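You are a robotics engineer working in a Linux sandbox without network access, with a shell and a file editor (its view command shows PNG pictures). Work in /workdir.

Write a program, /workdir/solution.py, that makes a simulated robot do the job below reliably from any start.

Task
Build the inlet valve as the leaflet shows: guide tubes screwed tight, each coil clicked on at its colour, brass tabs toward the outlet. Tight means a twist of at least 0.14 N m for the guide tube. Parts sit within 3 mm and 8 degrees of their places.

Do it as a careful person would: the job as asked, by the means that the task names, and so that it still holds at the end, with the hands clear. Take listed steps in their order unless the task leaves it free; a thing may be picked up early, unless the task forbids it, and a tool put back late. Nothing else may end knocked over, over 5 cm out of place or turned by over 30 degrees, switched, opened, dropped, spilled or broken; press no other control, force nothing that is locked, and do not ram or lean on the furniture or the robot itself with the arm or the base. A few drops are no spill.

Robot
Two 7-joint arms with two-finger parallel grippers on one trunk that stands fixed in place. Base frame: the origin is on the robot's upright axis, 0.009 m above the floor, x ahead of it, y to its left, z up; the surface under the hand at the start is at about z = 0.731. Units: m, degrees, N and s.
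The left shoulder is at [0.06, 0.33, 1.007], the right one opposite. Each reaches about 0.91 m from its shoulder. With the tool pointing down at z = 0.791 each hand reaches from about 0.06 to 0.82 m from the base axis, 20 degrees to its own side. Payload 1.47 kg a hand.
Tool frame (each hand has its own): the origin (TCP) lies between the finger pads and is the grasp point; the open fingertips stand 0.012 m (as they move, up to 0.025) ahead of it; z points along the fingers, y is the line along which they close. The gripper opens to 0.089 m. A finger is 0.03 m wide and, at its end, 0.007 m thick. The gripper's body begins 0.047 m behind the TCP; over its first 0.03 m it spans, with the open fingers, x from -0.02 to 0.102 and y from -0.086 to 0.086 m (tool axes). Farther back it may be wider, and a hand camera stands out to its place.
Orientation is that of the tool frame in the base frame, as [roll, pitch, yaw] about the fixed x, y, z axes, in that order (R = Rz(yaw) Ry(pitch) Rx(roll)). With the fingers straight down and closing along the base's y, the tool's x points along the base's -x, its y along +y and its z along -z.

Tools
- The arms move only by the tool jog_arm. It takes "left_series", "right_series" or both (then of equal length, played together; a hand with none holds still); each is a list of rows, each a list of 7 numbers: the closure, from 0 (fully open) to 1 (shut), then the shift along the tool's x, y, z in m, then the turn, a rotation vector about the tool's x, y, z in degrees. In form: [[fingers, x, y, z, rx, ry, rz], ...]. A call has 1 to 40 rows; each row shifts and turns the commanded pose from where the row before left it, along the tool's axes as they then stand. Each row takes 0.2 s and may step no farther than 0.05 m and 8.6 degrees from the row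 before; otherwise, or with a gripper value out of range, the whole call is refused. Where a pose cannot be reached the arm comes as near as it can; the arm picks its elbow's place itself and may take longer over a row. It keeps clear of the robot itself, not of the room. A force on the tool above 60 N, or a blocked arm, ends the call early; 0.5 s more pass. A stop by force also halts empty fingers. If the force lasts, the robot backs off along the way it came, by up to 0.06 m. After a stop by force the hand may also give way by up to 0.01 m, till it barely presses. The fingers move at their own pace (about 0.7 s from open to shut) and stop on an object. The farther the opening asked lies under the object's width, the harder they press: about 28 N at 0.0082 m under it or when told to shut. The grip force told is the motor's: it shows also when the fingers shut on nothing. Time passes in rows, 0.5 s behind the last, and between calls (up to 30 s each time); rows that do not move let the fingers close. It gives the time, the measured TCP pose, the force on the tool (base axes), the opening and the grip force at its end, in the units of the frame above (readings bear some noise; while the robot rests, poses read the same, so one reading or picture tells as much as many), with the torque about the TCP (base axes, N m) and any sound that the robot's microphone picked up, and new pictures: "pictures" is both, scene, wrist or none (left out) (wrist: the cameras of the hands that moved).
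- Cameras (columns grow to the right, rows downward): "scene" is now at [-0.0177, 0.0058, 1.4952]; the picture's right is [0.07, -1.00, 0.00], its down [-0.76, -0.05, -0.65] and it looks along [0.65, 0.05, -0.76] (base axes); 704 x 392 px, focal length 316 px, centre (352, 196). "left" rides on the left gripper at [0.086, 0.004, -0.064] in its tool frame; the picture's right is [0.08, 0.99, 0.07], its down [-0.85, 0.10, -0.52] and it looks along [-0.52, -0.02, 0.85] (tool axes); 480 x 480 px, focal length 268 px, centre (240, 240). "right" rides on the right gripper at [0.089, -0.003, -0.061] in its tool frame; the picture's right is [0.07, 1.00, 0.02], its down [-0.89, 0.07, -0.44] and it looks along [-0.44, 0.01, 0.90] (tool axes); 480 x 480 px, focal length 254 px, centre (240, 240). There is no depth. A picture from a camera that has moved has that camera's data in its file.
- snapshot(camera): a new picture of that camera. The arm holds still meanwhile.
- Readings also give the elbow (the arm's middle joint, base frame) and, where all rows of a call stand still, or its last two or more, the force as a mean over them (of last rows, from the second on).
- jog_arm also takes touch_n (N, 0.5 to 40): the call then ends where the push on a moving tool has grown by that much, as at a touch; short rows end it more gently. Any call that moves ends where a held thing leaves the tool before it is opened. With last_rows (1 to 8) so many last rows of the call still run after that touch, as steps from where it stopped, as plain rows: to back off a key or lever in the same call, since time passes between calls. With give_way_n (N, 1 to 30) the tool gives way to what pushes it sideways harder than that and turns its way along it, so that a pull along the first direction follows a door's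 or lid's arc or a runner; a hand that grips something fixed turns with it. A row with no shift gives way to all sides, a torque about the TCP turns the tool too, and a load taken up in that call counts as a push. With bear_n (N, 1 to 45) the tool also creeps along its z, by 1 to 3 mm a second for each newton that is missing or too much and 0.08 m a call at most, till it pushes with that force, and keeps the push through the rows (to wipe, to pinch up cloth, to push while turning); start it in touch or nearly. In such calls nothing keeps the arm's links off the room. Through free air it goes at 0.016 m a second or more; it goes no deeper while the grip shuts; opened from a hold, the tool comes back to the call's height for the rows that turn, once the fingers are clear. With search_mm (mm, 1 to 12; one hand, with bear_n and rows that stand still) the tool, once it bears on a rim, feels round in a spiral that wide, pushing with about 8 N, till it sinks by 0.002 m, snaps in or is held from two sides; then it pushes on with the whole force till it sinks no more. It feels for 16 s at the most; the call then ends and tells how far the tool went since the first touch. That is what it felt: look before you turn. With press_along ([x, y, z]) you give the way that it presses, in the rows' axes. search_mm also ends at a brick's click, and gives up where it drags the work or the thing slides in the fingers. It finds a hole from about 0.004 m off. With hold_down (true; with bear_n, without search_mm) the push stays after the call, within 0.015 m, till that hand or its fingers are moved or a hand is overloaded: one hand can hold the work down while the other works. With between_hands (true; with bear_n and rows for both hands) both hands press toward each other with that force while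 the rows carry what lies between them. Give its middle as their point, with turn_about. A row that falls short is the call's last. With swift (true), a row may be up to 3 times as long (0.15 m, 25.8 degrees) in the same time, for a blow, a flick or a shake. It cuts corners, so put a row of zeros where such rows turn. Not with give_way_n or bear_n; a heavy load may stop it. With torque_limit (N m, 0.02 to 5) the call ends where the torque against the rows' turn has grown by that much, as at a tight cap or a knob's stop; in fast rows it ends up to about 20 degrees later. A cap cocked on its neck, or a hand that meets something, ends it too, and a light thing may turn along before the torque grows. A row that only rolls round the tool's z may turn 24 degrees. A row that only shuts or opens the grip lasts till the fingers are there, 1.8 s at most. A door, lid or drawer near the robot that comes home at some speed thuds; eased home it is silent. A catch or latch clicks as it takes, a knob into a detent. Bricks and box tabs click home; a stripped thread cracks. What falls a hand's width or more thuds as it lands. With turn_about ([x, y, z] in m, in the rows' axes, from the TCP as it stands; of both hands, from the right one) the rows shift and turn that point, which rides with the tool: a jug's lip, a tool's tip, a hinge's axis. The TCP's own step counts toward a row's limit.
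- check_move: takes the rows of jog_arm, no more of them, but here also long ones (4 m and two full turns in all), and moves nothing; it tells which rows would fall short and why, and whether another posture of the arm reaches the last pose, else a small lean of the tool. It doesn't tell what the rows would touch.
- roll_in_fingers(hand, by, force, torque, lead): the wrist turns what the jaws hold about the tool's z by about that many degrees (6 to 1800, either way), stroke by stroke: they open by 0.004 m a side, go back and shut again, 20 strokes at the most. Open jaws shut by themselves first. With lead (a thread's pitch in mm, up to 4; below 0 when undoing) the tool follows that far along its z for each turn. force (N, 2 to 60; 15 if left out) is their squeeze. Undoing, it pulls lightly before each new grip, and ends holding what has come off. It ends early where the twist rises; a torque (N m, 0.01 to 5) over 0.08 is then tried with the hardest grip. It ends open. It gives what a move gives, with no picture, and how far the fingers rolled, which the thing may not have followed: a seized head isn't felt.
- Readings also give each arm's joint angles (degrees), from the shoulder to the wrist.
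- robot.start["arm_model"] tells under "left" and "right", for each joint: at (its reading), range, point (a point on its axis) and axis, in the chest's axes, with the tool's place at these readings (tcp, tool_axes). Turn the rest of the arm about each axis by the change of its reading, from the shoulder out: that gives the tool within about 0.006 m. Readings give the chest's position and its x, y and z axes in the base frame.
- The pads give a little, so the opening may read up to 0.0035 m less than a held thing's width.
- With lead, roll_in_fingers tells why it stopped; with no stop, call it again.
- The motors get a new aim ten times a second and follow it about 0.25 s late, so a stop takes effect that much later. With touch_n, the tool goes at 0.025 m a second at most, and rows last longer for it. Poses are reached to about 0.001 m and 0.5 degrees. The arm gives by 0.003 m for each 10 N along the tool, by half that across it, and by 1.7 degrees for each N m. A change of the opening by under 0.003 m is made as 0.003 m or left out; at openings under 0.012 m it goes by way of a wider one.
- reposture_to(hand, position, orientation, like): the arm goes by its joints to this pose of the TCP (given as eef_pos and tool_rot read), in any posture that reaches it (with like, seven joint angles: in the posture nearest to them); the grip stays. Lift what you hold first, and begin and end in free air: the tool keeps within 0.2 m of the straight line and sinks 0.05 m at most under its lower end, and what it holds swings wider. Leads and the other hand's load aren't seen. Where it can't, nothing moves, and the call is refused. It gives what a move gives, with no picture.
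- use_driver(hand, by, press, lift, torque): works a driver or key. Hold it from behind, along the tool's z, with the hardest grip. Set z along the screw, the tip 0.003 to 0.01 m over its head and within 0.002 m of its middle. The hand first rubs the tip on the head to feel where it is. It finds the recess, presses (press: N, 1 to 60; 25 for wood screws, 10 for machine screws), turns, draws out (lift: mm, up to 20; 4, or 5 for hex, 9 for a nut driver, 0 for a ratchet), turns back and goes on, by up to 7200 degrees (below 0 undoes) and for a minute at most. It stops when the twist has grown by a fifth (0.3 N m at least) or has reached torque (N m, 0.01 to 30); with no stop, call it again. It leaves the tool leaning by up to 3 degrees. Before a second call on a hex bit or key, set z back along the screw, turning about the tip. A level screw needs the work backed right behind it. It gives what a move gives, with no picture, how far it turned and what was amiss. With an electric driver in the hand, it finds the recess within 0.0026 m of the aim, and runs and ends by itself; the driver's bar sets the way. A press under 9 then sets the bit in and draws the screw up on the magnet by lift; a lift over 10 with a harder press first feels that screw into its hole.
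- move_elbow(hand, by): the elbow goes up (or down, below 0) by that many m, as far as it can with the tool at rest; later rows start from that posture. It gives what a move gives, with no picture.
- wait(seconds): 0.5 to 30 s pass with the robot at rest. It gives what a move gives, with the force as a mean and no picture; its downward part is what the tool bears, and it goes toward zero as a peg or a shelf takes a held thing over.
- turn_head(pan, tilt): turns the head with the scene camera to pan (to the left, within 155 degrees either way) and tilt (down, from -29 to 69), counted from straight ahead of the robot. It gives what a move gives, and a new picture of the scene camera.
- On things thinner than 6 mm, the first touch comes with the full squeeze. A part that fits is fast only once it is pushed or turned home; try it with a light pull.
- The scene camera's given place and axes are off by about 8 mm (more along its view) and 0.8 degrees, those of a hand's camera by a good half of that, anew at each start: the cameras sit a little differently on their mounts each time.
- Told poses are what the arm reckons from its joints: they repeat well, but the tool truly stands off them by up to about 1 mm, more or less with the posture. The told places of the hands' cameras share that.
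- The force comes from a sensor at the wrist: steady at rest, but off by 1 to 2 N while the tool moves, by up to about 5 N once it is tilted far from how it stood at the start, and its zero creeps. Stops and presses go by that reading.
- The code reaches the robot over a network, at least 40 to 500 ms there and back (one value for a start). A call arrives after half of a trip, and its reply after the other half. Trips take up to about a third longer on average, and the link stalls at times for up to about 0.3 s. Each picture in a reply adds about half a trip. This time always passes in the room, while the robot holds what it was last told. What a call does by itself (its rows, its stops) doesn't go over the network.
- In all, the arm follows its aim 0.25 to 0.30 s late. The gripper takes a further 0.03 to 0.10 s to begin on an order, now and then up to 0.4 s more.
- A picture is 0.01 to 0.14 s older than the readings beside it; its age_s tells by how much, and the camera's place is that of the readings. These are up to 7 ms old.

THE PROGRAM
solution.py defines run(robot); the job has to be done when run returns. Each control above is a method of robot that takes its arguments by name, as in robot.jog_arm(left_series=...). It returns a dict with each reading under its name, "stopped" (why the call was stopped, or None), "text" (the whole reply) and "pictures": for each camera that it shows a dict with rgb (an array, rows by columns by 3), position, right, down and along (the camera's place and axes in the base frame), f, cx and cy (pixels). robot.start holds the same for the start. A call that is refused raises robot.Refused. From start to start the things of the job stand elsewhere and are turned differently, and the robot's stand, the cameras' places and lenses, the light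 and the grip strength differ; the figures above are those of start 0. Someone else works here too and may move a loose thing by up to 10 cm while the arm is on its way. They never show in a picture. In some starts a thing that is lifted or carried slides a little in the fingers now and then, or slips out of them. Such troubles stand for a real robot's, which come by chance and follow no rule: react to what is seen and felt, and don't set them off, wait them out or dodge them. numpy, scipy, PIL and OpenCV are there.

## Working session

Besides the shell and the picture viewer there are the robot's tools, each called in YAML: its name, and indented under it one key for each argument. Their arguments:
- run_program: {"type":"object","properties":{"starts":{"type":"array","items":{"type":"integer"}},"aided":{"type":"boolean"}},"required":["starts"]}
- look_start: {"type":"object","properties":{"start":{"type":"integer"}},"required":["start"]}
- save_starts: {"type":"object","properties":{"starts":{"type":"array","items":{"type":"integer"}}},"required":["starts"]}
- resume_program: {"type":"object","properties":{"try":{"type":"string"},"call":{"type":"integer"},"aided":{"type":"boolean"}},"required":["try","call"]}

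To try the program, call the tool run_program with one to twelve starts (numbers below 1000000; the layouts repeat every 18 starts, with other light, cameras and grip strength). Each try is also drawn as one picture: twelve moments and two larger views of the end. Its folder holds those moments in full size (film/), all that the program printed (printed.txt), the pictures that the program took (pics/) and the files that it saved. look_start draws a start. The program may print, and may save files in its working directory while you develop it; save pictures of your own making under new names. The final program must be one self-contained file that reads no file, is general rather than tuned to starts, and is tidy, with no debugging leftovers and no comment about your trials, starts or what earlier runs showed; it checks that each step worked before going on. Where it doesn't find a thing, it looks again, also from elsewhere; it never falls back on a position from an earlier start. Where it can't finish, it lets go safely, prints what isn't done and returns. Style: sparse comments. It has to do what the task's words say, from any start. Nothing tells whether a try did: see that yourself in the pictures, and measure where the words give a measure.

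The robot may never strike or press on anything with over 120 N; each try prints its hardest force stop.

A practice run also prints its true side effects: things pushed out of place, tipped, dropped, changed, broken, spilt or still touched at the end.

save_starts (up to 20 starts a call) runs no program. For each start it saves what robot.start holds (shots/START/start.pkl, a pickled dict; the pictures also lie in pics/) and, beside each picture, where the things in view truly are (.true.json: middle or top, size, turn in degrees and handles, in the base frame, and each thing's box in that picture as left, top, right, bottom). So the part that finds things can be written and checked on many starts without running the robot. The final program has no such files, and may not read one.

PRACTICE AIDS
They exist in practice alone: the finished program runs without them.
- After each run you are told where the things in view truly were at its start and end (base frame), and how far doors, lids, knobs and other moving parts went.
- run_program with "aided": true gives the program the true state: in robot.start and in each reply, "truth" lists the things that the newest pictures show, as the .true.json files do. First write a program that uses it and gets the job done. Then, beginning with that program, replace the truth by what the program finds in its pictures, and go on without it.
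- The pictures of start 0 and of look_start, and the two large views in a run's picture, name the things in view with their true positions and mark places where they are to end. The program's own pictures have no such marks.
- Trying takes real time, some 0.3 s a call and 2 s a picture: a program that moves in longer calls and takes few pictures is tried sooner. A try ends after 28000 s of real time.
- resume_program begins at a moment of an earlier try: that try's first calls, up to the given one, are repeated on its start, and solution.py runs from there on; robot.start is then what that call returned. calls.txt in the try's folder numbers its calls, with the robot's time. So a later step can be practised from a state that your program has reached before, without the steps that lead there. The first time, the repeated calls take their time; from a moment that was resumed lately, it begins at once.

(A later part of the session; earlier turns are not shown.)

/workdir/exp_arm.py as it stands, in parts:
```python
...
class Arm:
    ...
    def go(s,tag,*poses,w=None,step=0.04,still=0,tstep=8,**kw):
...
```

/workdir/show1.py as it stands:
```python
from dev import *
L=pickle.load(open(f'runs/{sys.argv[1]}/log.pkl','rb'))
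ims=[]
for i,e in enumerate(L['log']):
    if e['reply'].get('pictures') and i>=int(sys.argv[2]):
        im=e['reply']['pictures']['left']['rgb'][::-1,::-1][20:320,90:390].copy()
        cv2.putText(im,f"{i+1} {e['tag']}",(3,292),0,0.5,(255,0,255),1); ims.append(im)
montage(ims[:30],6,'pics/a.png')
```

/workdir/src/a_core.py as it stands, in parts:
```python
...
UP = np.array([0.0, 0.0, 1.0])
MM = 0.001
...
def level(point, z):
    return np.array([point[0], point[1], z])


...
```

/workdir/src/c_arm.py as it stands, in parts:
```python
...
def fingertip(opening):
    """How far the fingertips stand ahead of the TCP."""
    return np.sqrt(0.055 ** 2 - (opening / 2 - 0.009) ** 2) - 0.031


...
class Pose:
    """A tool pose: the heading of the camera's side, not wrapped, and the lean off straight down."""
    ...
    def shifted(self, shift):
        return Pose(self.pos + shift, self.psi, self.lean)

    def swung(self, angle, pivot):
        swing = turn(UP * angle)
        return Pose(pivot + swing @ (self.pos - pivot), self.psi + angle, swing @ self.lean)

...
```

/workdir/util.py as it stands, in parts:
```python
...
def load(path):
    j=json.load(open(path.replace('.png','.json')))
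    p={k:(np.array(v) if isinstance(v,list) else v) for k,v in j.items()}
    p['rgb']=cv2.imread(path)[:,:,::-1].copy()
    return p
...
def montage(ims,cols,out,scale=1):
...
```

View /workdir/pics/a.png

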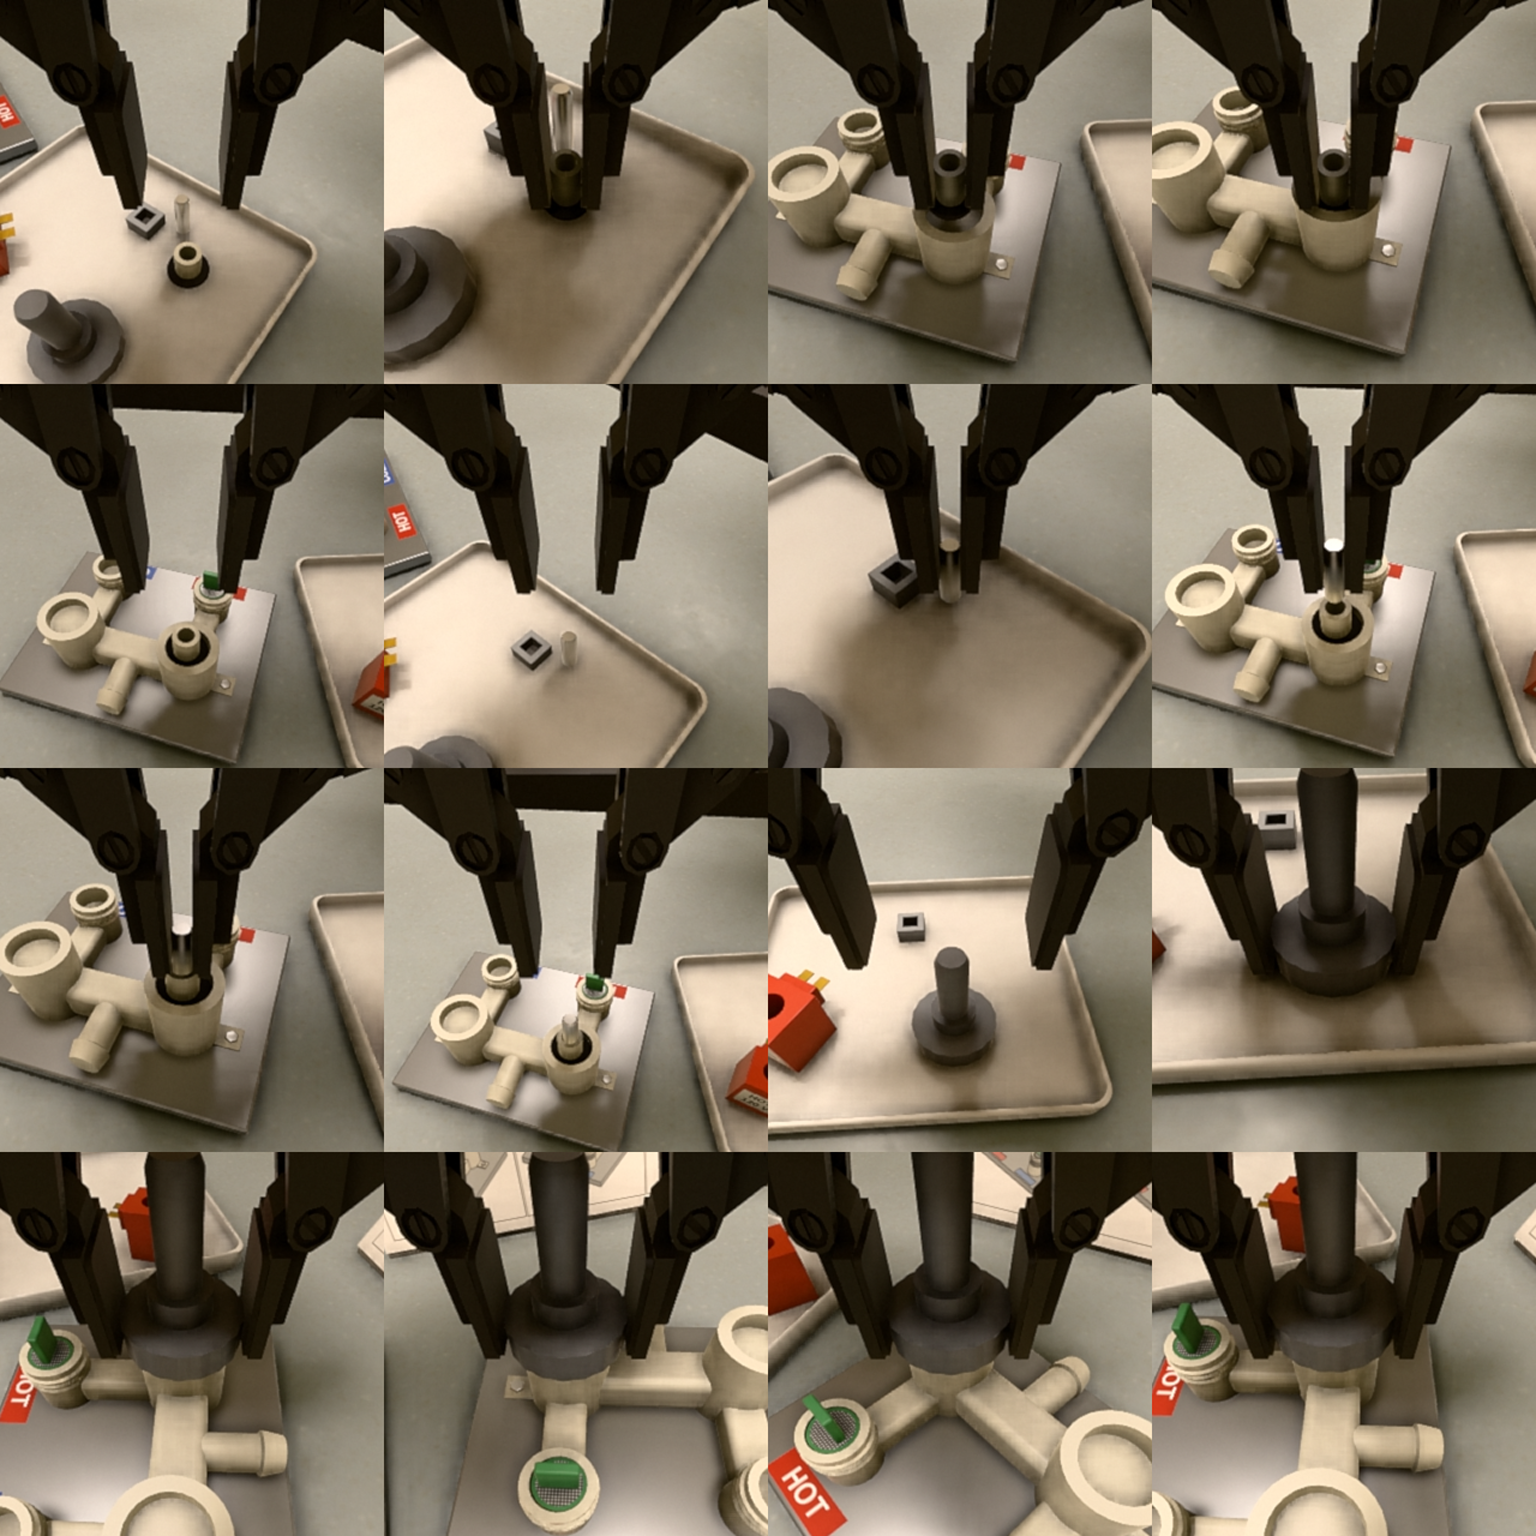

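```bash
cd /workdir && cat > exp2.py <<'E'
def tr(r): print('   ',[(t['name'][:5],t['centre'],t['yaw'],t['tilt']) for t in r['truth'] if t['name'] in('guide tube','inlet valve body') and abs(t['centre'][1])<0.12])
def run(robot):
    a=Arm(robot,'left'); a.go('press',a.aim.shifted(-UP*0.001),w=0.043)
    for k in range(12):
        r=a.go('turn',a.aim.swung(-135,a.aim.pos).shifted(-UP*0.002*135/360),w=0.043,torque_limit=0.07,tstep=5,pictures='wrist'); tr(r)
        a.go('open',w=0.057)
        a.go('back',a.aim.swung(-60-a.aim.psi,a.aim.pos),tstep=20)
        a.go('shut',w=0.043)
        if r['stopped']: break
    for k in range(14):
        r=a.go('turn',a.aim.swung(-3,a.aim.pos),w=0,torque_limit=0.5,tstep=1,still=3,pictures='wrist'); tr(r)
    pickle.dump(dict(log=a.log),open('log.pkl','wb'))
E
cat src/a_core.py src/c_arm.py exp_arm.py exp2.py > solution.py; echo "    print('-'*3000)" >> solution.py
```

```text
(no output)
```

resume_program:
  try: "009_start5"
  call: 28
  aided: true

```text
start 5: the program ran to its end; ended at 233 s after 55 calls; force stops 0; side effects: iv tube0 is still touched; picture: runs/011_start5/film.png
truly, at the start (base frame, m): inlet valve body middle [0.636, 0.025, 0.758], turned -107.0 degrees; diaphragm middle [0.603, 0.295, 0.748], turned 166.0 degrees; plunger middle [0.581, 0.272, 0.752], turned -164.0 degrees; filter screen middle [0.578, 0.21, 0.75], turned -25.0 degrees; diaphragm middle [0.587, -0.186, 0.748], turned -33.0 degrees; plunger middle [0.58, -0.234, 0.752], turned -50.0 degrees; filter screen middle [0.604, -0.299, 0.75], turned 91.0 degrees; guide tube middle [0.677, 0.283, 0.767], turned 118.0 degrees; red coil middle [0.675, 0.195, 0.753], turned 62.0 degrees; guide tube middle [0.663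, -0.173, 0.767], turned -121.0 degrees; blue coil middle [0.658, -0.299, 0.753], turned 29.0 degrees; beige parts tray middle [0.63, -0.25, 0.741], turned -86.0 degrees
truly, at the end (base frame, m): inlet valve body middle [0.623, 0.042, 0.758], turned -134.0 degrees; filter screen middle [0.624, 0.096, 0.772], turned 46.0 degrees; diaphragm middle [0.587, -0.186, 0.748], turned -33.0 degrees; plunger middle [0.58, -0.234, 0.752], turned -50.0 degrees; filter screen middle [0.604, -0.299, 0.75], turned 91.0 degrees; guide tube middle [0.667, 0.055, 0.804], turned -167.0 degrees; red coil middle [0.675, 0.198, 0.753], turned 61.0 degrees; guide tube middle [0.663, -0.173, 0.767], turned -121.0 degrees; blue coil middle [0.658, -0.299, 0.753], turned 29.0 degrees; white parts tray middle [0.641, 0.258, 0.741], turned -87.0 degrees; valve leaflet middle [0.934, -0.044, 0.865], turned -86.0 degrees; beige parts tray middle [0.63, -0.25, 0.741], turned -86.0 degrees
--------------------------------------------------------------------------------------------------------------------------------------------------------------------------------------------------------------------------------------------------------------------------------------------------------------------------------------------------------------------------------------------------------------------------------------------------------------------------------------------------------------------------------------------------------------------------------------------------------------------------------------------------------------------------------------------------------------------------------------------------------------------------------------------------------------------------------------------------------------------------------------------------------------------------------------------------------------------------------------------------------------------------------------------------------------------------------------------------------------------------------------------------------------------------------------------------------------------------------------------------------------------------------------------------------------------------------------------------------------------------------------------------------------------------------------------------------------------------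-------------------------------------------------------------------------------------------------------------------------------------------------------------------------------------------------------------------------------------------------------------------------------------------------------------------------------------------------------------------------------------------------------------------------------------------------------------------------------------------------------------------------------------------------------------------------------------------------------------------------------------------------------------------------------------------------------------------------------------------------------------------------------------------------------------------------------------------------------------------------------------------------------------------------------------------------------------------------------------------------------------------------------------------------------------------------------------------------------------------------
```

```bash
cd /workdir && cut -c1-260 runs/011_start5/printed.txt | grep -v -E ' (open|back|shut) '
```

```text
1 press t 87.5 [668.5  57.2 805.4] -59.8 err [0. 0. 1.] 0.0 [0. 0.] F [-0.6, 0.7, 2.5] T [-0.04, 0.04, 0.0] w 0.0474 18.7 | []
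2 turn t 93.9 [668.5  56.9 805.1] -194.7 err [ 0.  -0.3  1.5] 0.1 [-0.  -0.1] F [-0.3, 0.4, 0.5] T [-0.08, -0.04, -0.02] w 0.0474 18.0 | []
    [('inlet', [0.635, 0.025, 0.758], -107.0, 0), ('guide', [0.668, 0.057, 0.809], -77.0, 0)]
6 turn t 105.7 [668.7  56.8 804.3] -194.9 err [ 0.2 -0.4  1.4] 0.1 [0.2 0.3] F [-0.9, 0.2, 0.4] T [-0.05, -0.05, 0.01] w 0.0455 18.3 | []
    [('inlet', [0.635, 0.025, 0.758], -107.0, 0), ('guide', [0.668, 0.057, 0.809], 148.0, 0)]
10 turn t 117.0 [668.3  56.9 804.5] -195.0 err [-0.2 -0.3  2.4] -0.0 [ 0.1 -0.1] F [-0.2, 0.1, 0.7] T [-0.04, -0.02, -0.01] w 0.0474 18.3 | []
    [('inlet', [0.635, 0.025, 0.758], -107.0, 0), ('guide', [0.668, 0.057, 0.808], 13.0, 0)]
14 turn t 129.0 [668.1  56.7 804.3] -194.9 err [-0.4 -0.5  2.9] 0.1 [0.1 0.2] F [0.4, 0.1, -0.2] T [-0.02, 0.02, -0.02] w 0.0455 18.2 | []
    [('inlet', [0.635, 0.025, 0.758], -107.0, 0), ('guide', [0.668, 0.057, 0.808], -121.0, 0)]
18 turn t 141.0 [668.   56.9 804.8] -195.0 err [-0.5 -0.3  4.2] -0.0 [-0.  -0.1] F [-0.1, 0.8, 0.2] T [-0.11, -0.02, 0.0] w 0.0474 18.4 | []
    [('inlet', [0.635, 0.025, 0.758], -107.0, 0), ('guide', [0.668, 0.057, 0.807], 104.0, 0)]
22 turn t 153.0 [668.4  57.3 804.5] -194.7 err [-0.1  0.1  4.6] 0.3 [-0.  0.] F [-0.4, 2.8, 0.3] T [0.11, -0.01, -0.01] w 0.0455 18.5 | []
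    [('inlet', [0.636, 0.025, 0.758], -107.0, 0), ('guide', [0.669, 0.057, 0.806], -30.0, 0)]
26 turn t 164.0 [668.4  57.  804.3] -194.7 err [-0.1 -0.2  5.2] 0.3 [-0.2 -0. ] F [-0.2, 0.1, 0.3] T [-0.02, -0.02, -0.02] w 0.0474 18.7 | []
    [('inlet', [0.635, 0.025, 0.758], -107.0, 0), ('guide', [0.668, 0.057, 0.806], -166.0, 0)]
30 turn t 176.6 [668.7  56.7 804. ] -194.4 err [ 0.2 -0.5  5.6] 0.6 [-0.2  0.1] F [-0.3, 1.4, -1.7] T [0.12, -0.06, -0.02] w 0.0455 16.1 | []
    [('inlet', [0.636, 0.025, 0.758], -107.0, 0), ('guide', [0.669, 0.057, 0.805], 60.0, 0)]
34 turn t 188.5 [668.6  55.8 805.7] -194.7 err [ 0.1 -1.4  8.1] 0.3 [-0.3 -0.1] F [0.9, -1.7, 2.4] T [-0.06, -0.03, 0.01] w 0.0451 17.8 | []
    [('inlet', [0.635, 0.024, 0.758], -107.0, 0), ('guide', [0.668, 0.056, 0.805], -75.0, 0)]
38 turn t 196.5 [667.7  56.3 805. ] -108.8 err [-0.8 -0.9  8.1] 86.2 [-0.6  0.1] F [0.1, 0.8, 0.0] T [-0.03, -0.03, -0.08] w 0.0451 18.6 | ['stopped in row 11 (left hand): the torque grew by the amount asked; the commanded pose is now the measured one']
    [('inlet', [0.634, 0.024, 0.758], -107.0, 0), ('guide', [0.667, 0.055, 0.805], -125.0, 0)]
42 turn t 202.8 [667.8  56.1 806.1] -62.6 err [ 0.1 -0.2  1.1] 0.4 [-0.   0.1] F [-0.4, 0.5, 2.7] T [-0.09, 0.01, 0.09] w 0.044 26.9 | []
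    [('inlet', [0.635, 0.024, 0.758], -107.0, 0), ('guide', [0.668, 0.056, 0.805], -128.0, 0)]
43 turn t 205.1 [667.8  56.2 806.1] -65.4 err [ 0.1 -0.1  1.1] 0.6 [-0.   0.1] F [-0.3, 0.4, 2.6] T [-0.05, 0.0, 0.1] w 0.044 27.0 | []
    [('inlet', [0.635, 0.024, 0.758], -107.0, 0), ('guide', [0.668, 0.056, 0.805], -131.0, 0)]
44 turn t 207.4 [667.8  56.2 806.1] -68.5 err [ 0.1 -0.1  1.1] 0.5 [-0.   0.1] F [-0.2, 0.4, 3.0] T [-0.05, 0.03, 0.11] w 0.044 27.2 | []
    [('inlet', [0.635, 0.024, 0.758], -107.0, 0), ('guide', [0.668, 0.056, 0.805], -134.0, 0)]
45 turn t 209.7 [667.8  56.2 806.1] -71.6 err [ 0.1 -0.1  1.1] 0.4 [-0.   0.1] F [-0.1, 0.6, 2.9] T [-0.09, 0.05, 0.12] w 0.044 27.1 | []
    [('inlet', [0.635, 0.024, 0.758], -107.0, 0), ('guide', [0.668, 0.056, 0.804], -137.0, 0)]
46 turn t 212.0 [667.9  56.2 806. ] -74.3 err [ 0.2 -0.1  1. ] 0.7 [-0.   0.1] F [-0.4, 0.6, 3.2] T [-0.04, 0.01, 0.12] w 0.044 26.9 | []
    [('inlet', [0.635, 0.024, 0.758], -107.0, 0), ('guide', [0.668, 0.056, 0.804], -140.0, 0)]
47 turn t 214.7 [668.3  56.3 806.1] -77.2 err [0.6 0.  1.1] 0.8 [-0.1  0.1] F [-0.2, 0.7, 2.9] T [-0.08, 0.02, 0.31] w 0.044 27.1 | []
    [('inlet', [0.634, 0.026, 0.758], -110.0, 0), ('guide', [0.668, 0.056, 0.804], -143.0, 0)]
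48 turn t 217.0 [668.1  56.5 806.1] -80.0 err [0.4 0.2 1.1] 1.0 [-0.2  0.2] F [-0.2, 0.2, 3.0] T [-0.05, 0.01, 0.32] w 0.044 27.2 | []
    [('inlet', [0.632, 0.028, 0.758], -112.0, 0), ('guide', [0.668, 0.056, 0.804], -146.0, 0)]
49 turn t 219.3 [667.9  56.7 806.1] -83.0 err [0.2 0.4 1.1] 1.0 [-0.2  0.1] F [-0.3, 1.5, 3.3] T [-0.08, 0.0, 0.33] w 0.044 26.7 | []
    [('inlet', [0.63, 0.03, 0.758], -116.0, 0), ('guide', [0.668, 0.056, 0.804], -149.0, 0)]
50 turn t 221.7 [668.1  56.3 806.1] -86.3 err [0.4 0.  1.1] 0.7 [-0.3  0.2] F [-0.1, 0.9, 2.6] T [-0.08, 0.0, 0.32] w 0.044 27.1 | []
    [('inlet', [0.629, 0.032, 0.758], -119.0, 0), ('guide', [0.668, 0.056, 0.804], -152.0, 0)]
51 turn t 224.0 [667.8  55.6 805.9] -89.2 err [ 0.1 -0.7  0.9] 0.8 [-0.   0.1] F [-0.3, 0.7, 2.7] T [-0.13, -0.07, 0.32] w 0.044 26.9 | []
    [('inlet', [0.628, 0.033, 0.758], -122.0, 0), ('guide', [0.668, 0.055, 0.804], -155.0, 0)]
52 turn t 226.2 [667.9  55.9 805.9] -92.0 err [ 0.2 -0.4  0.9] 1.0 [-0. -0.] F [-0.2, 0.1, 2.8] T [-0.05, 0.02, 0.33] w 0.044 27.0 | []
    [('inlet', [0.627, 0.036, 0.758], -125.0, 0), ('guide', [0.668, 0.055, 0.804], -158.0, 0)]
53 turn t 228.6 [667.6  56.1 805.9] -95.0 err [-0.1 -0.2  0.9] 1.0 [-0.1  0. ] F [0.0, 0.3, 2.6] T [-0.07, 0.04, 0.26] w 0.044 26.9 | []
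    [('inlet', [0.625, 0.038, 0.758], -128.0, 0), ('guide', [0.668, 0.056, 0.804], -161.0, 0)]
54 turn t 230.8 [667.1  55.5 806.1] -97.9 err [-0.6 -0.8  1.1] 1.1 [-0.3  0.1] F [-0.2, -1.4, 2.6] T [-0.1, 0.01, 0.35] w 0.044 26.7 | []
    [('inlet', [0.624, 0.039, 0.758], -131.0, 0), ('guide', [0.667, 0.055, 0.804], -164.0, 0)]
55 turn t 233.1 [667.7  56.2 805.9] -100.8 err [ 0.  -0.1  0.9] 1.2 [-0.4  0.3] F [-0.5, -0.6, 2.6] T [-0.11, -0.01, 0.39] w 0.044 26.1 | []
    [('inlet', [0.623, 0.042, 0.758], -134.0, 0), ('guide', [0.667, 0.055, 0.804], -167.0, 0)]
--------------------------------------------------------------------------------------------------------------------------------------------------------------------------------------------------------------------------------------------------------------------
```

```bash
cd /workdir && cat > exp2.py <<'E'
def tr(r): print('   ',[(t['name'][:5],t['centre'],t['yaw'],t['tilt'],t['foot_top_z']) for t in r['truth'] if t['name'] in('guide tube','inlet valve body','red coil') and abs(t['centre'][1])<0.12])
def run(robot):
    a=Arm(robot,'left'); s=1.025; z0=0.7337
    a.go('open',w=0.06); tr(a.go('up',a.aim.shifted(UP*0.1),still=4,pictures='wrist'))
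    xy=[0.675+.0077*np.sin(np.radians(62)),0.195-.0077*np.cos(np.radians(62))]; psi=152; psi2=-20
    w=32*s*MM; dz=12*s*MM+fingertip(w)
    g=Pose(level(xy,z0+0.004*s+dz),psi)
    a.go('above',Pose(level(xy,0.9),psi),g.shifted(UP*0.06),w=w+0.014,still=4,pictures='wrist')
    a.go('down',g,touch_n=5,still=3)
    a.go('close',w=0,still=3,pictures='wrist')
    q=Pose(np.array([0.6683,0.0563,0.833])+UP*dz,psi2)
    a.go('hover',Pose(level(xy,0.9),psi),Pose(level(q.pos,0.9),psi2),q.shifted(UP*0.006),still=4,pictures='wrist')
    print('rim',q.pos[2])
    tr(a.go('touch',q.shifted(-UP*0.045),step=0.002,touch_n=3,pictures='wrist'))
    for f in (6,10,15,20,25,30,38):
        r=a.go('press',a.aim.shifted(-UP*0.02),step=0.001,touch_n=f,pictures='wrist'); tr(r); print([k for k in r if not k.startswith(('left','right','chest'))])
    tr(a.go('pull',a.aim.shifted(UP*0.004),step=0.0005,touch_n=3,pictures='wrist'))
    a.go('open',w=w+0.012,still=2)
    tr(a.go('up',a.aim.shifted(UP*0.06),still=4,pictures='wrist'))
    pickle.dump(dict(log=a.log),open('log.pkl','wb'))
E
cat src/a_core.py src/c_arm.py exp_arm.py exp2.py > solution.py; echo "    print('\n'*3000+'.')" >> solution.py
```

```text
(no output)
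```

resume_program:
  try: "011_start5"
  call: 47
  aided: true

```text
start 5: the program ran to its end; ended at 212 s after 19 calls; force stops 0; side effects: none; picture: runs/012_start5/film.png
truly, at the start (base frame, m): inlet valve body middle [0.636, 0.025, 0.758], turned -107.0 degrees; diaphragm middle [0.603, 0.295, 0.748], turned 166.0 degrees; plunger middle [0.581, 0.272, 0.752], turned -164.0 degrees; filter screen middle [0.578, 0.21, 0.75], turned -25.0 degrees; diaphragm middle [0.587, -0.186, 0.748], turned -33.0 degrees; plunger middle [0.58, -0.234, 0.752], turned -50.0 degrees; filter screen middle [0.604, -0.299, 0.75], turned 91.0 degrees; guide tube middle [0.677, 0.283, 0.767], turned 118.0 degrees; red coil middle [0.675, 0.195, 0.753], turned 62.0 degrees; guide tube middle [0.663, -0.173, 0.767], turned -121.0 degrees; blue coil middle [0.658, -0.299, 0.753], turned 29.0 degrees; beige parts tray middle [0.63, -0.25, 0.741], turned -86.0 degrees
truly, at the end (base frame, m): inlet valve body middle [0.636, 0.024, 0.758], turned -107.0 degrees; filter screen middle [0.613, 0.073, 0.772], turned 73.0 degrees; diaphragm middle [0.587, -0.186, 0.748], turned -33.0 degrees; plunger middle [0.58, -0.234, 0.752], turned -50.0 degrees; filter screen middle [0.604, -0.299, 0.75], turned 91.0 degrees; guide tube middle [0.67, 0.056, 0.807], turned 101.0 degrees; red coil middle [0.677, 0.053, 0.816], turned -109.0 degrees; guide tube middle [0.663, -0.173, 0.767], turned -121.0 degrees; blue coil middle [0.658, -0.299, 0.753], turned 29.0 degrees; white parts tray middle [0.64, 0.254, 0.741], turned -87.0 degrees; valve leaflet middle [0.934, -0.044, 0.865], turned -86.0 degrees; beige parts tray middle [0.63, -0.25, 0.741],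 turned -86.0 degrees










































































































































































































































































































































































































































































































































































































































































































































































































































































































































































































































































































































































































































































































































































































































































































































































































































































































































































































































































































































































































































































































































































































































































































































































































































































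























































































































.
```

```bash
cd /workdir && head -3 runs/011_start5/calls.txt; tail -2 runs/011_start5/calls.txt; sed 's/the force on the tool changed.*tool got/FORCE/' runs/012_start5/printed.txt | grep . | cut -c1-300
```

```text
1 2.6 s reposture_to
2 8.8 s jog_arm
3 12.7 s jog_arm
82 230.8 s jog_arm
83 233.1 s jog_arm
1 open t 143.8 [668.   57.  804.4] -195.0 err [0. 0. 0.] 0.0 [0. 0.] F [-0.1, 0.4, 0.2] T [-0.07, -0.02, 0.0] w 0.0599 0.2 | []
2 up t 146.0 [667.9  56.8 904.3] -194.9 err [-0.1 -0.2 -0.1] 0.1 [-0.   0.2] F [-0.1, 0.4, 0.0] T [-0.06, -0.01, 0.0] w 0.0599 0.0 | []
    [('inlet', [0.635, 0.025, 0.758], -107.0, 0, [0.734, 0.782]), ('guide', [0.668, 0.057, 0.807], 104.0, 0, [0.778, 0.836])]
3 above t 157.7 [681.6 191.4 834.3] 152.4 err [-0.2  0.   0.7] 0.4 [-0.3  0.1] F [-0.1, 0.3, 0.3] T [-0.05, -0.02, 0.0] w 0.0474 0.1 | []
4 down t 161.6 [681.2 191.7 773.7] 152.4 err [-0.6  0.3  0.1] 0.4 [-0.3  0.1] F [0.0, 0.4, 0.3] T [-0.06, 0.0, 0.0] w 0.0474 0.1 | []
5 close t 163.2 [681.3 192.  774. ] 152.5 err [-0.5  0.6  0.4] 0.5 [-0.2  0. ] F [-0.1, 0.9, 0.5] T [0.04, -0.05, 0.02] w 0.0329 27.8 | []
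6 hover t 170.3 [668.7  56.2 875.5] -19.5 err [ 0.4 -0.1  0.7] 0.5 [0.  0.3] F [0.2, 0.3, -0.7] T [-0.04, 0.03, 0.0] w 0.0329 27.7 | []
rim 0.8687999082568034
7 touch t 175.5 [669.   56.4 837.1] -19.5 err [ 0.7  0.1 13.3] 0.5 [0.  0.3] F [0.0, 0.4, 0.2] T [-0.03, -0.01, -0.01] w 0.0329 27.6 | ["stopped in row 22 (left hand): FORCE"]
    [('inlet', [0.635, 0.025, 0.758], -107.0, 0, [0.734, 0.782]), ('guide', [0.668, 0.057, 0.807], 104.0, 0, [0.778, 0.836]), ('red c', [0.676, 0.054, 0.816], -110.0, 0, [0.801, 0.832])]
8 press t 177.6 [669.   56.4 837.1] -19.5 err [ 0.  0. 20.] 0.0 [0. 0.] F [-0.3, 0.3, 0.6] T [0.0, -0.03, 0.0] w 0.0329 28.2 | ["stopped in row 6 (left hand): FORCE"]
    [('inlet', [0.635, 0.025, 0.758], -107.0, 0, [0.734, 0.782]), ('guide', [0.668, 0.057, 0.807], 103.0, 0, [0.778, 0.836]), ('red c', [0.676, 0.054, 0.816], -110.0, 0, [0.801, 0.832])]
['stopped', 'text', 't', 'head pan, tilt', 'stopped in row 6 (left hand)', 'truth', 'pictures']
9 press t 180.2 [669.   56.5 837.1] -19.5 err [ 0.   0.1 20. ] 0.0 [0. 0.] F [-0.6, 0.7, 0.9] T [-0.04, -0.02, 0.0] w 0.0329 28.0 | ["stopped in row 8 (left hand): FORCE"]
    [('inlet', [0.635, 0.025, 0.758], -107.0, 0, [0.734, 0.782]), ('guide', [0.668, 0.057, 0.807], 103.0, 0, [0.778, 0.836]), ('red c', [0.676, 0.054, 0.816], -110.0, 0, [0.801, 0.832])]
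['stopped', 'text', 't', 'head pan, tilt', 'stopped in row 8 (left hand)', 'truth', 'pictures']
10 press t 183.6 [669.   56.4 837. ] -19.5 err [ 0.  -0.1 19.9] 0.0 [0. 0.] F [-0.8, 0.8, 1.0] T [-0.03, -0.01, 0.01] w 0.0329 28.0 | ["stopped in row 13 (left hand): FORCE"]
    [('inlet', [0.635, 0.025, 0.758], -107.0, 0, [0.734, 0.782]), ('guide', [0.668, 0.057, 0.807], 103.0, 0, [0.778, 0.836]), ('red c', [0.676, 0.054, 0.816], -110.0, 0, [0.801, 0.832])]
['stopped', 'text', 't', 'head pan, tilt', 'stopped in row 13 (left hand)', 'truth', 'pictures']
11 press t 187.6 [669.   56.4 837. ] -19.5 err [ 0.  0. 20.] 0.0 [0. 0.] F [-0.8, 1.1, 1.2] T [-0.07, 0.0, 0.01] w 0.0329 28.0 | ["stopped in row 16 (left hand): FORCE"]
    [('inlet', [0.635, 0.025, 0.758], -107.0, 0, [0.734, 0.782]), ('guide', [0.668, 0.057, 0.807], 102.0, 0, [0.778, 0.836]), ('red c', [0.676, 0.054, 0.816], -110.0, 0, [0.801, 0.832])]
['stopped', 'text', 't', 'head pan, tilt', 'stopped in row 16 (left hand)', 'truth', 'pictures']
12 press t 192.2 [669.1  56.4 837. ] -19.5 err [ 0.1  0.  20. ] -0.0 [0. 0.] F [-0.3, 1.0, 0.8] T [-0.07, 0.04, 0.0] w 0.0329 27.5 | ["stopped in row 19 (left hand): FORCE"]
    [('inlet', [0.635, 0.025, 0.758], -107.0, 0, [0.734, 0.782]), ('guide', [0.668, 0.057, 0.807], 102.0, 0, [0.778, 0.836]), ('red c', [0.676, 0.054, 0.816], -110.0, 0, [0.801, 0.832])]
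['stopped', 'text', 't', 'head pan, tilt', 'stopped in row 19 (left hand)', 'truth', 'pictures']
13 press t 197.6 [669.5  56.1 836.9] -19.5 err [ 0.4 -0.3 19.9] 0.0 [0. 0.] F [-1.1, 1.5, 1.5] T [-0.11, -0.04, 0.01] w 0.0329 28.2 | ["stopped in row 21 (left hand): FORCE"]
    [('inlet', [0.636, 0.025, 0.758], -107.0, 0, [0.734, 0.782]), ('guide', [0.669, 0.056, 0.807], 102.0, 0, [0.778, 0.836]), ('red c', [0.676, 0.054, 0.816], -109.0, 0, [0.801, 0.832])]
['stopped', 'text', 't', 'head pan, tilt', 'stopped in row 21 (left hand)', 'truth', 'pictures']
14 press t 202.9 [670.5  55.4 836.6] -19.4 err [ 1.  -0.7 19.7] 0.1 [-0.1 -0.5] F [-10.1, 5.5, 27.6] T [0.16, 0.37, 0.0] w 0.0329 27.4 | []
    [('inlet', [0.636, 0.024, 0.758], -107.0, 0, [0.734, 0.782]), ('guide', [0.67, 0.056, 0.807], 101.0, 0, [0.778, 0.836]), ('red c', [0.677, 0.053, 0.816], -109.0, 0, [0.801, 0.832])]
['stopped', 'text', 't', 'head pan, tilt', 'truth', 'pictures']
15 pull t 205.6 [670.5  55.4 836.6] -19.4 err [ 1.  -0.7 15.7] 0.1 [-0.2 -0.5] F [-7.8, 4.6, 23.2] T [0.1, 0.29, 0.0] w 0.0329 28.3 | []
    [('inlet', [0.636, 0.024, 0.758], -107.0, 0, [0.734, 0.782]), ('guide', [0.67, 0.056, 0.807], 101.0, 0, [0.778, 0.836]), ('red c', [0.677, 0.053, 0.816], -109.0, 0, [0.801, 0.832])]
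16 open t 207.9 [670.5  55.6 836.7] -19.4 err [ 1.  -0.5 15.8] 0.1 [-0.1 -0.5] F [0.1, 0.4, 0.2] T [-0.07, 0.02, 0.0] w 0.0448 0.1 | []
17 up t 209.9 [668.   56.1 878.7] -19.4 err [-1.5  0.  -2.2] 0.1 [-0.1 -0.1] F [-0.2, 0.5, -0.1] T [-0.07, -0.02, 0.0] w 0.0448 0.1 | []
18 up again t 211.8 [669.4  55.9 881.1] -19.9 err [-0.1 -0.2  0.2] -0.4 [-0.1 -0.1] F [-0.2, 0.7, -0.3] T [-0.11, -0.03, 0.0] w 0.0448 0.1 | []
    [('inlet', [0.636, 0.024, 0.758], -107.0, 0, [0.734, 0.782]), ('guide', [0.67, 0.056, 0.807], 101.0, 0, [0.778, 0.836]), ('red c', [0.677, 0.053, 0.816], -109.0, 0, [0.801, 0.832])]
.
```

```bash
cd /workdir && cat > quiet.py <<'E'
_out=open('out.txt','w'); _print=print
def print(*a): _print(*a,file=_out,flush=True)
E
sed -i 's/-UP\*0.02),step=0.001/-UP*0.035),step=0.001/' exp2.py; cat src/a_core.py src/c_arm.py quiet.py exp_arm.py exp2.py > solution.py
```

```text
(no output)
```

resume_program:
  try: "011_start5"
  call: 75
  aided: true

```text
start 5: the program ran to its end; ended at 281 s after 19 calls; force stops 0; side effects: none; picture: runs/013_start5/film.png
truly, at the start (base frame, m): inlet valve body middle [0.636, 0.025, 0.758], turned -107.0 degrees; diaphragm middle [0.603, 0.295, 0.748], turned 166.0 degrees; plunger middle [0.581, 0.272, 0.752], turned -164.0 degrees; filter screen middle [0.578, 0.21, 0.75], turned -25.0 degrees; diaphragm middle [0.587, -0.186, 0.748], turned -33.0 degrees; plunger middle [0.58, -0.234, 0.752], turned -50.0 degrees; filter screen middle [0.604, -0.299, 0.75], turned 91.0 degrees; guide tube middle [0.677, 0.283, 0.767], turned 118.0 degrees; red coil middle [0.675, 0.195, 0.753], turned 62.0 degrees; guide tube middle [0.663, -0.173, 0.767], turned -121.0 degrees; blue coil middle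 [0.658, -0.299, 0.753], turned 29.0 degrees; beige parts tray middle [0.63, -0.25, 0.741], turned -86.0 degrees
truly, at the end (base frame, m): inlet valve body middle [0.635, 0.026, 0.758], turned -110.0 degrees; filter screen middle [0.613, 0.075, 0.772], turned 70.0 degrees; diaphragm middle [0.587, -0.186, 0.748], turned -33.0 degrees; plunger middle [0.58, -0.234, 0.752], turned -50.0 degrees; filter screen middle [0.604, -0.299, 0.75], turned 91.0 degrees; guide tube middle [0.669, 0.056, 0.804], turned -143.0 degrees; red coil middle [0.676, 0.053, 0.814], turned -110.0 degrees; guide tube middle [0.663, -0.173, 0.767], turned -121.0 degrees; blue coil middle [0.658, -0.299, 0.753], turned 29.0 degrees; white parts tray middle [0.64, 0.254, 0.741], turned -87.0 degrees; valve leaflet middle [0.934, -0.044, 0.865], turned -86.0 degrees; beige parts tray middle [0.63, -0.25, 0.741], turned -86.0 degrees
```

```bash
cd /workdir && sed 's/the force on the tool changed.*tool got/FORCE/' runs/013_start5/out.txt | grep . | tail -n +7 | cut -c1-260; python3 show1.py 013_start5 0
```

```text
6 close t 233.5 [681.4 191.6 773.6] 151.7 err [-0.4  0.2  0. ] -0.3 [0.  0.1] F [-0.1, 1.1, 0.6] T [-0.1, -0.01, 0.0] w 0.0329 27.5 | []
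7 hover t 240.6 [667.5  56.7 874.1] -20.0 err [-0.8  0.4 -0.7] -0.0 [0.1 0.1] F [-0.2, 0.6, -1.0] T [-0.09, -0.02, 0.0] w 0.0329 27.9 | []
8 hover again t 242.5 [668.3  55.7 874.9] -20.0 err [ 0.  -0.6  0.1] -0.0 [0.1 0.1] F [0.1, 0.6, -1.4] T [-0.1, 0.01, 0.0] w 0.0329 28.2 | []
rim 0.8687999082568034
9 touch t 247.8 [668.9  56.1 835.6] -20.0 err [ 0.6 -0.2 11.8] -0.0 [0.1 0.1] F [0.1, 0.4, -0.1] T [-0.1, 0.0, 0.0] w 0.0329 27.8 | ["stopped in row 22 (left hand): FORCE"]
    [('inlet', [0.634, 0.026, 0.758], -110.0, 0, [0.734, 0.782]), ('guide', [0.668, 0.056, 0.804], -143.0, 0, [0.776, 0.833]), ('red c', [0.676, 0.053, 0.815], -110.0, 0, [0.8, 0.831])]
10 press t 249.8 [669.1  55.8 835.6] -20.0 err [ 0.2 -0.3 35. ] -0.0 [0. 0.] F [-0.4, 0.4, 0.6] T [-0.08, -0.01, 0.01] w 0.0329 27.8 | ["stopped in row 6 (left hand): FORCE"]
    [('inlet', [0.634, 0.026, 0.758], -110.0, 0, [0.734, 0.782]), ('guide', [0.668, 0.056, 0.804], -143.0, 0, [0.776, 0.833]), ('red c', [0.676, 0.053, 0.815], -110.0, 0, [0.8, 0.831])]
['stopped', 'text', 't', 'head pan, tilt', 'stopped in row 6 (left hand)', 'truth', 'pictures']
11 press t 252.5 [669.1  55.6 835.6] -20.0 err [ 0.  -0.2 35. ] 0.0 [0. 0.] F [-0.5, 0.9, 0.6] T [-0.11, 0.02, 0.0] w 0.0329 28.0 | ["stopped in row 10 (left hand): FORCE"]
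    [('inlet', [0.634, 0.026, 0.758], -110.0, 0, [0.734, 0.782]), ('guide', [0.668, 0.056, 0.804], -143.0, 0, [0.776, 0.833]), ('red c', [0.676, 0.053, 0.815], -110.0, 0, [0.8, 0.831])]
['stopped', 'text', 't', 'head pan, tilt', 'stopped in row 10 (left hand)', 'truth', 'pictures']
12 press t 256.0 [668.5  55.7 834.3] -20.1 err [-0.6  0.1 33.7] -0.1 [-0.1 -0.2] F [0.0, 0.6, 0.4] T [-0.08, 0.05, -0.01] w 0.0329 28.0 | ['heard: snap', "stopped in row 13 (left hand): FORCE"]
    [('inlet', [0.634, 0.026, 0.758], -110.0, 0, [0.734, 0.782]), ('guide', [0.668, 0.056, 0.804], -143.0, 0, [0.776, 0.833]), ('red c', [0.676, 0.053, 0.814], -110.0, 0, [0.799, 0.829])]
['stopped', 'text', 't', 'head pan, tilt', 'heard', 'stopped in row 13 (left hand)', 'truth', 'pictures']
13 press t 260.1 [669.2  55.4 834.4] -20.2 err [ 0.7 -0.3 35.1] -0.1 [-0. -0.] F [0.0, 0.7, 0.2] T [-0.1, 0.05, -0.08] w 0.0329 27.8 | ["stopped in row 16 (left hand): FORCE"]
    [('inlet', [0.634, 0.025, 0.758], -110.0, 0, [0.734, 0.782]), ('guide', [0.669, 0.055, 0.804], -143.0, 0, [0.776, 0.833]), ('red c', [0.676, 0.053, 0.814], -110.0, 0, [0.799, 0.829])]
['stopped', 'text', 't', 'head pan, tilt', 'stopped in row 16 (left hand)', 'truth', 'pictures']
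14 press t 264.6 [669.   55.6 834.4] -20.2 err [-0.2  0.2 35. ] 0.0 [-0.  -0.1] F [-0.1, 0.9, 0.4] T [-0.15, -0.01, -0.04] w 0.0329 27.6 | ["stopped in row 18 (left hand): FORCE"]
    [('inlet', [0.634, 0.025, 0.758], -110.0, 0, [0.734, 0.782]), ('guide', [0.669, 0.055, 0.804], -143.0, 0, [0.776, 0.833]), ('red c', [0.676, 0.053, 0.814], -110.0, 0, [0.799, 0.829])]
['stopped', 'text', 't', 'head pan, tilt', 'stopped in row 18 (left hand)', 'truth', 'pictures']
15 press t 269.8 [669.4  55.4 834.4] -20.2 err [ 0.4 -0.2 35. ] 0.0 [-0.  -0.1] F [-0.5, 1.0, 0.9] T [-0.12, -0.06, -0.08] w 0.0329 27.6 | ["stopped in row 21 (left hand): FORCE"]
    [('inlet', [0.635, 0.025, 0.758], -110.0, 0, [0.734, 0.782]), ('guide', [0.669, 0.055, 0.804], -143.0, 0, [0.776, 0.833]), ('red c', [0.677, 0.053, 0.814], -110.0, 0, [0.799, 0.829])]
['stopped', 'text', 't', 'head pan, tilt', 'stopped in row 21 (left hand)', 'truth', 'pictures']
16 press t 276.2 [669.8  55.5 834. ] -20.2 err [ 0.4  0.1 34.6] 0.0 [-0.2 -0.6] F [0.8, -0.6, 0.0] T [-0.13, -0.29, 0.02] w 0.0329 28.2 | ["stopped in row 27 (left hand): FORCE"]
    [('inlet', [0.635, 0.025, 0.758], -110.0, 0, [0.734, 0.782]), ('guide', [0.67, 0.055, 0.804], -143.0, 0, [0.776, 0.833]), ('red c', [0.677, 0.053, 0.814], -110.0, 0, [0.799, 0.829])]
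['stopped', 'text', 't', 'head pan, tilt', 'stopped in row 27 (left hand)', 'truth', 'pictures']
17 pull t 277.6 [669.4  55.8 833.7] -20.1 err [-0.4  0.3 -4.3] 0.1 [-0.1  0.1] F [2.3, -0.3, -0.5] T [-0.1, -0.24, 0.02] w 0.0329 28.4 | ["stopped in row 3 (left hand): FORCE"]
    [('inlet', [0.635, 0.026, 0.758], -110.0, 0, [0.734, 0.782]), ('guide', [0.669, 0.056, 0.804], -143.0, 0, [0.776, 0.833]), ('red c', [0.676, 0.053, 0.814], -110.0, 0, [0.799, 0.829])]
18 open t 279.1 [668.2  55.9 834.1] -20.1 err [-1.2  0.1  0.4] 0.0 [0.2 0.8] F [0.1, 0.7, 0.0] T [-0.11, 0.02, -0.01] w 0.0448 0.1 | []
19 up t 281.1 [669.5  55.6 893.7] -20.1 err [ 0.1 -0.2  0. ] 0.0 [0.2 0.8] F [0.0, 0.4, 0.1] T [-0.06, 0.01, 0.0] w 0.0448 0.0 | []
    [('inlet', [0.635, 0.026, 0.758], -110.0, 0, [0.734, 0.782]), ('guide', [0.669, 0.056, 0.804], -143.0, 0, [0.776, 0.833]), ('red c', [0.676, 0.053, 0.814], -110.0, 0, [0.799, 0.829])]
```

View /workdir/pics/a.png

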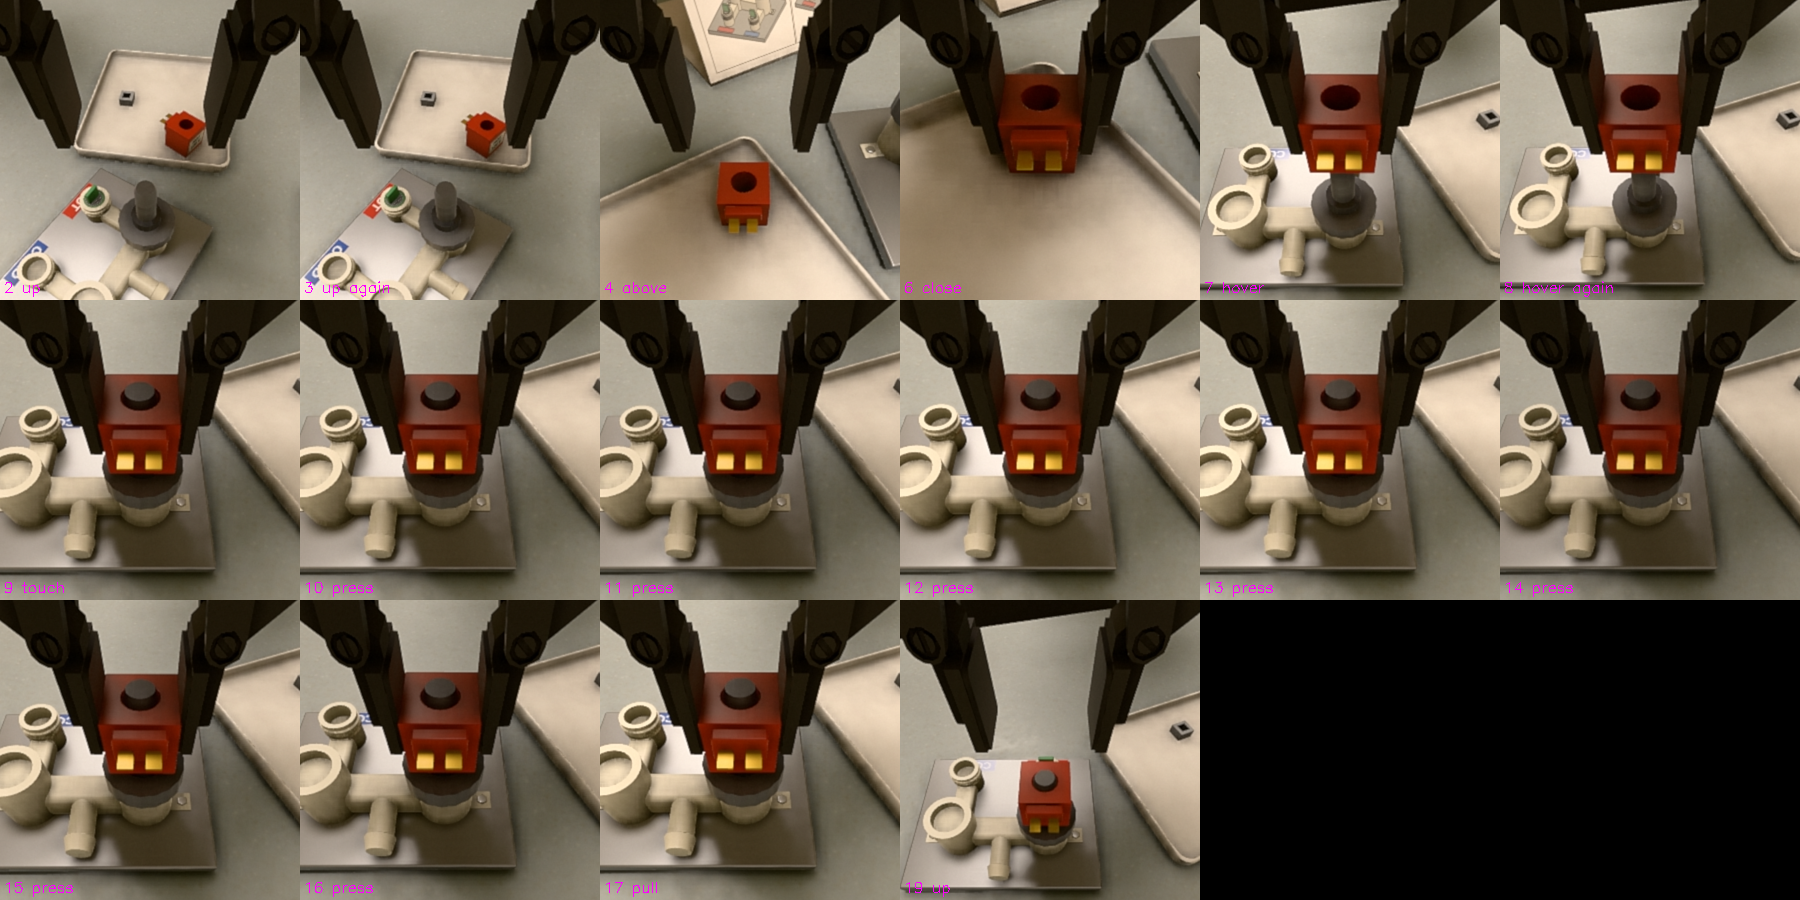

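```bash
cd /workdir && df -h . | tail -1; du -sh runs/009_start5; ls runs/009_start5/pics | head -5; cat runs/009_start5/pics/002_left.json; python3 - <<'E'
from dev import *
for r in ('008_start5','005_start4'):
    L=pickle.load(open(f'runs/{r}/log.pkl','rb'))
    print({json.dumps(t) for e in L['log'] for t in e['reply'].get('truth',[]) if 'leaf' in t['name']})
print(open('runs/009_start5/calls.txt').read()[-60:])
ims=[pickle.load(open(f'shots/{s}/start.pkl','rb'))['pictures']['scene']['rgb'][30:250,180:520] for s in range(18)]
montage(ims,5,'pics/a.png')
E
```

```text
/dev/vda        252G  1.8G   80G   3% /
11M	runs/009_start5
000_left.json
000_left.png
000_right.json
000_right.png
000_scene.json
{"position": [0.6656, 0.1756, 0.8991], "right": [-0.4306, -0.9025, -0.0008], "down": [-0.7998, 0.3812, 0.4637], "along": [-0.4181, 0.2004, -0.886], "f": 248.1, "cx": 240.0, "cy": 240.0, "age_s": 0.116}{'{"name": "valve leaflet", "centre": [0.934, -0.044, 0.865], "size": [0.414, 0.19, 0.262], "yaw": -86.0, "tilt": 0, "foot_top_z": [0.734, 0.995]}'}
{'{"name": "valve leaflet", "centre": [0.952, -0.06, 0.856], "size": [0.389, 0.178, 0.246], "yaw": -92.0, "tilt": 0, "foot_top_z": [0.734, 0.979]}'}
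.9 s jog_arm
30 121.8 s roll_in_fingers
31 122.1 s snapshot
```

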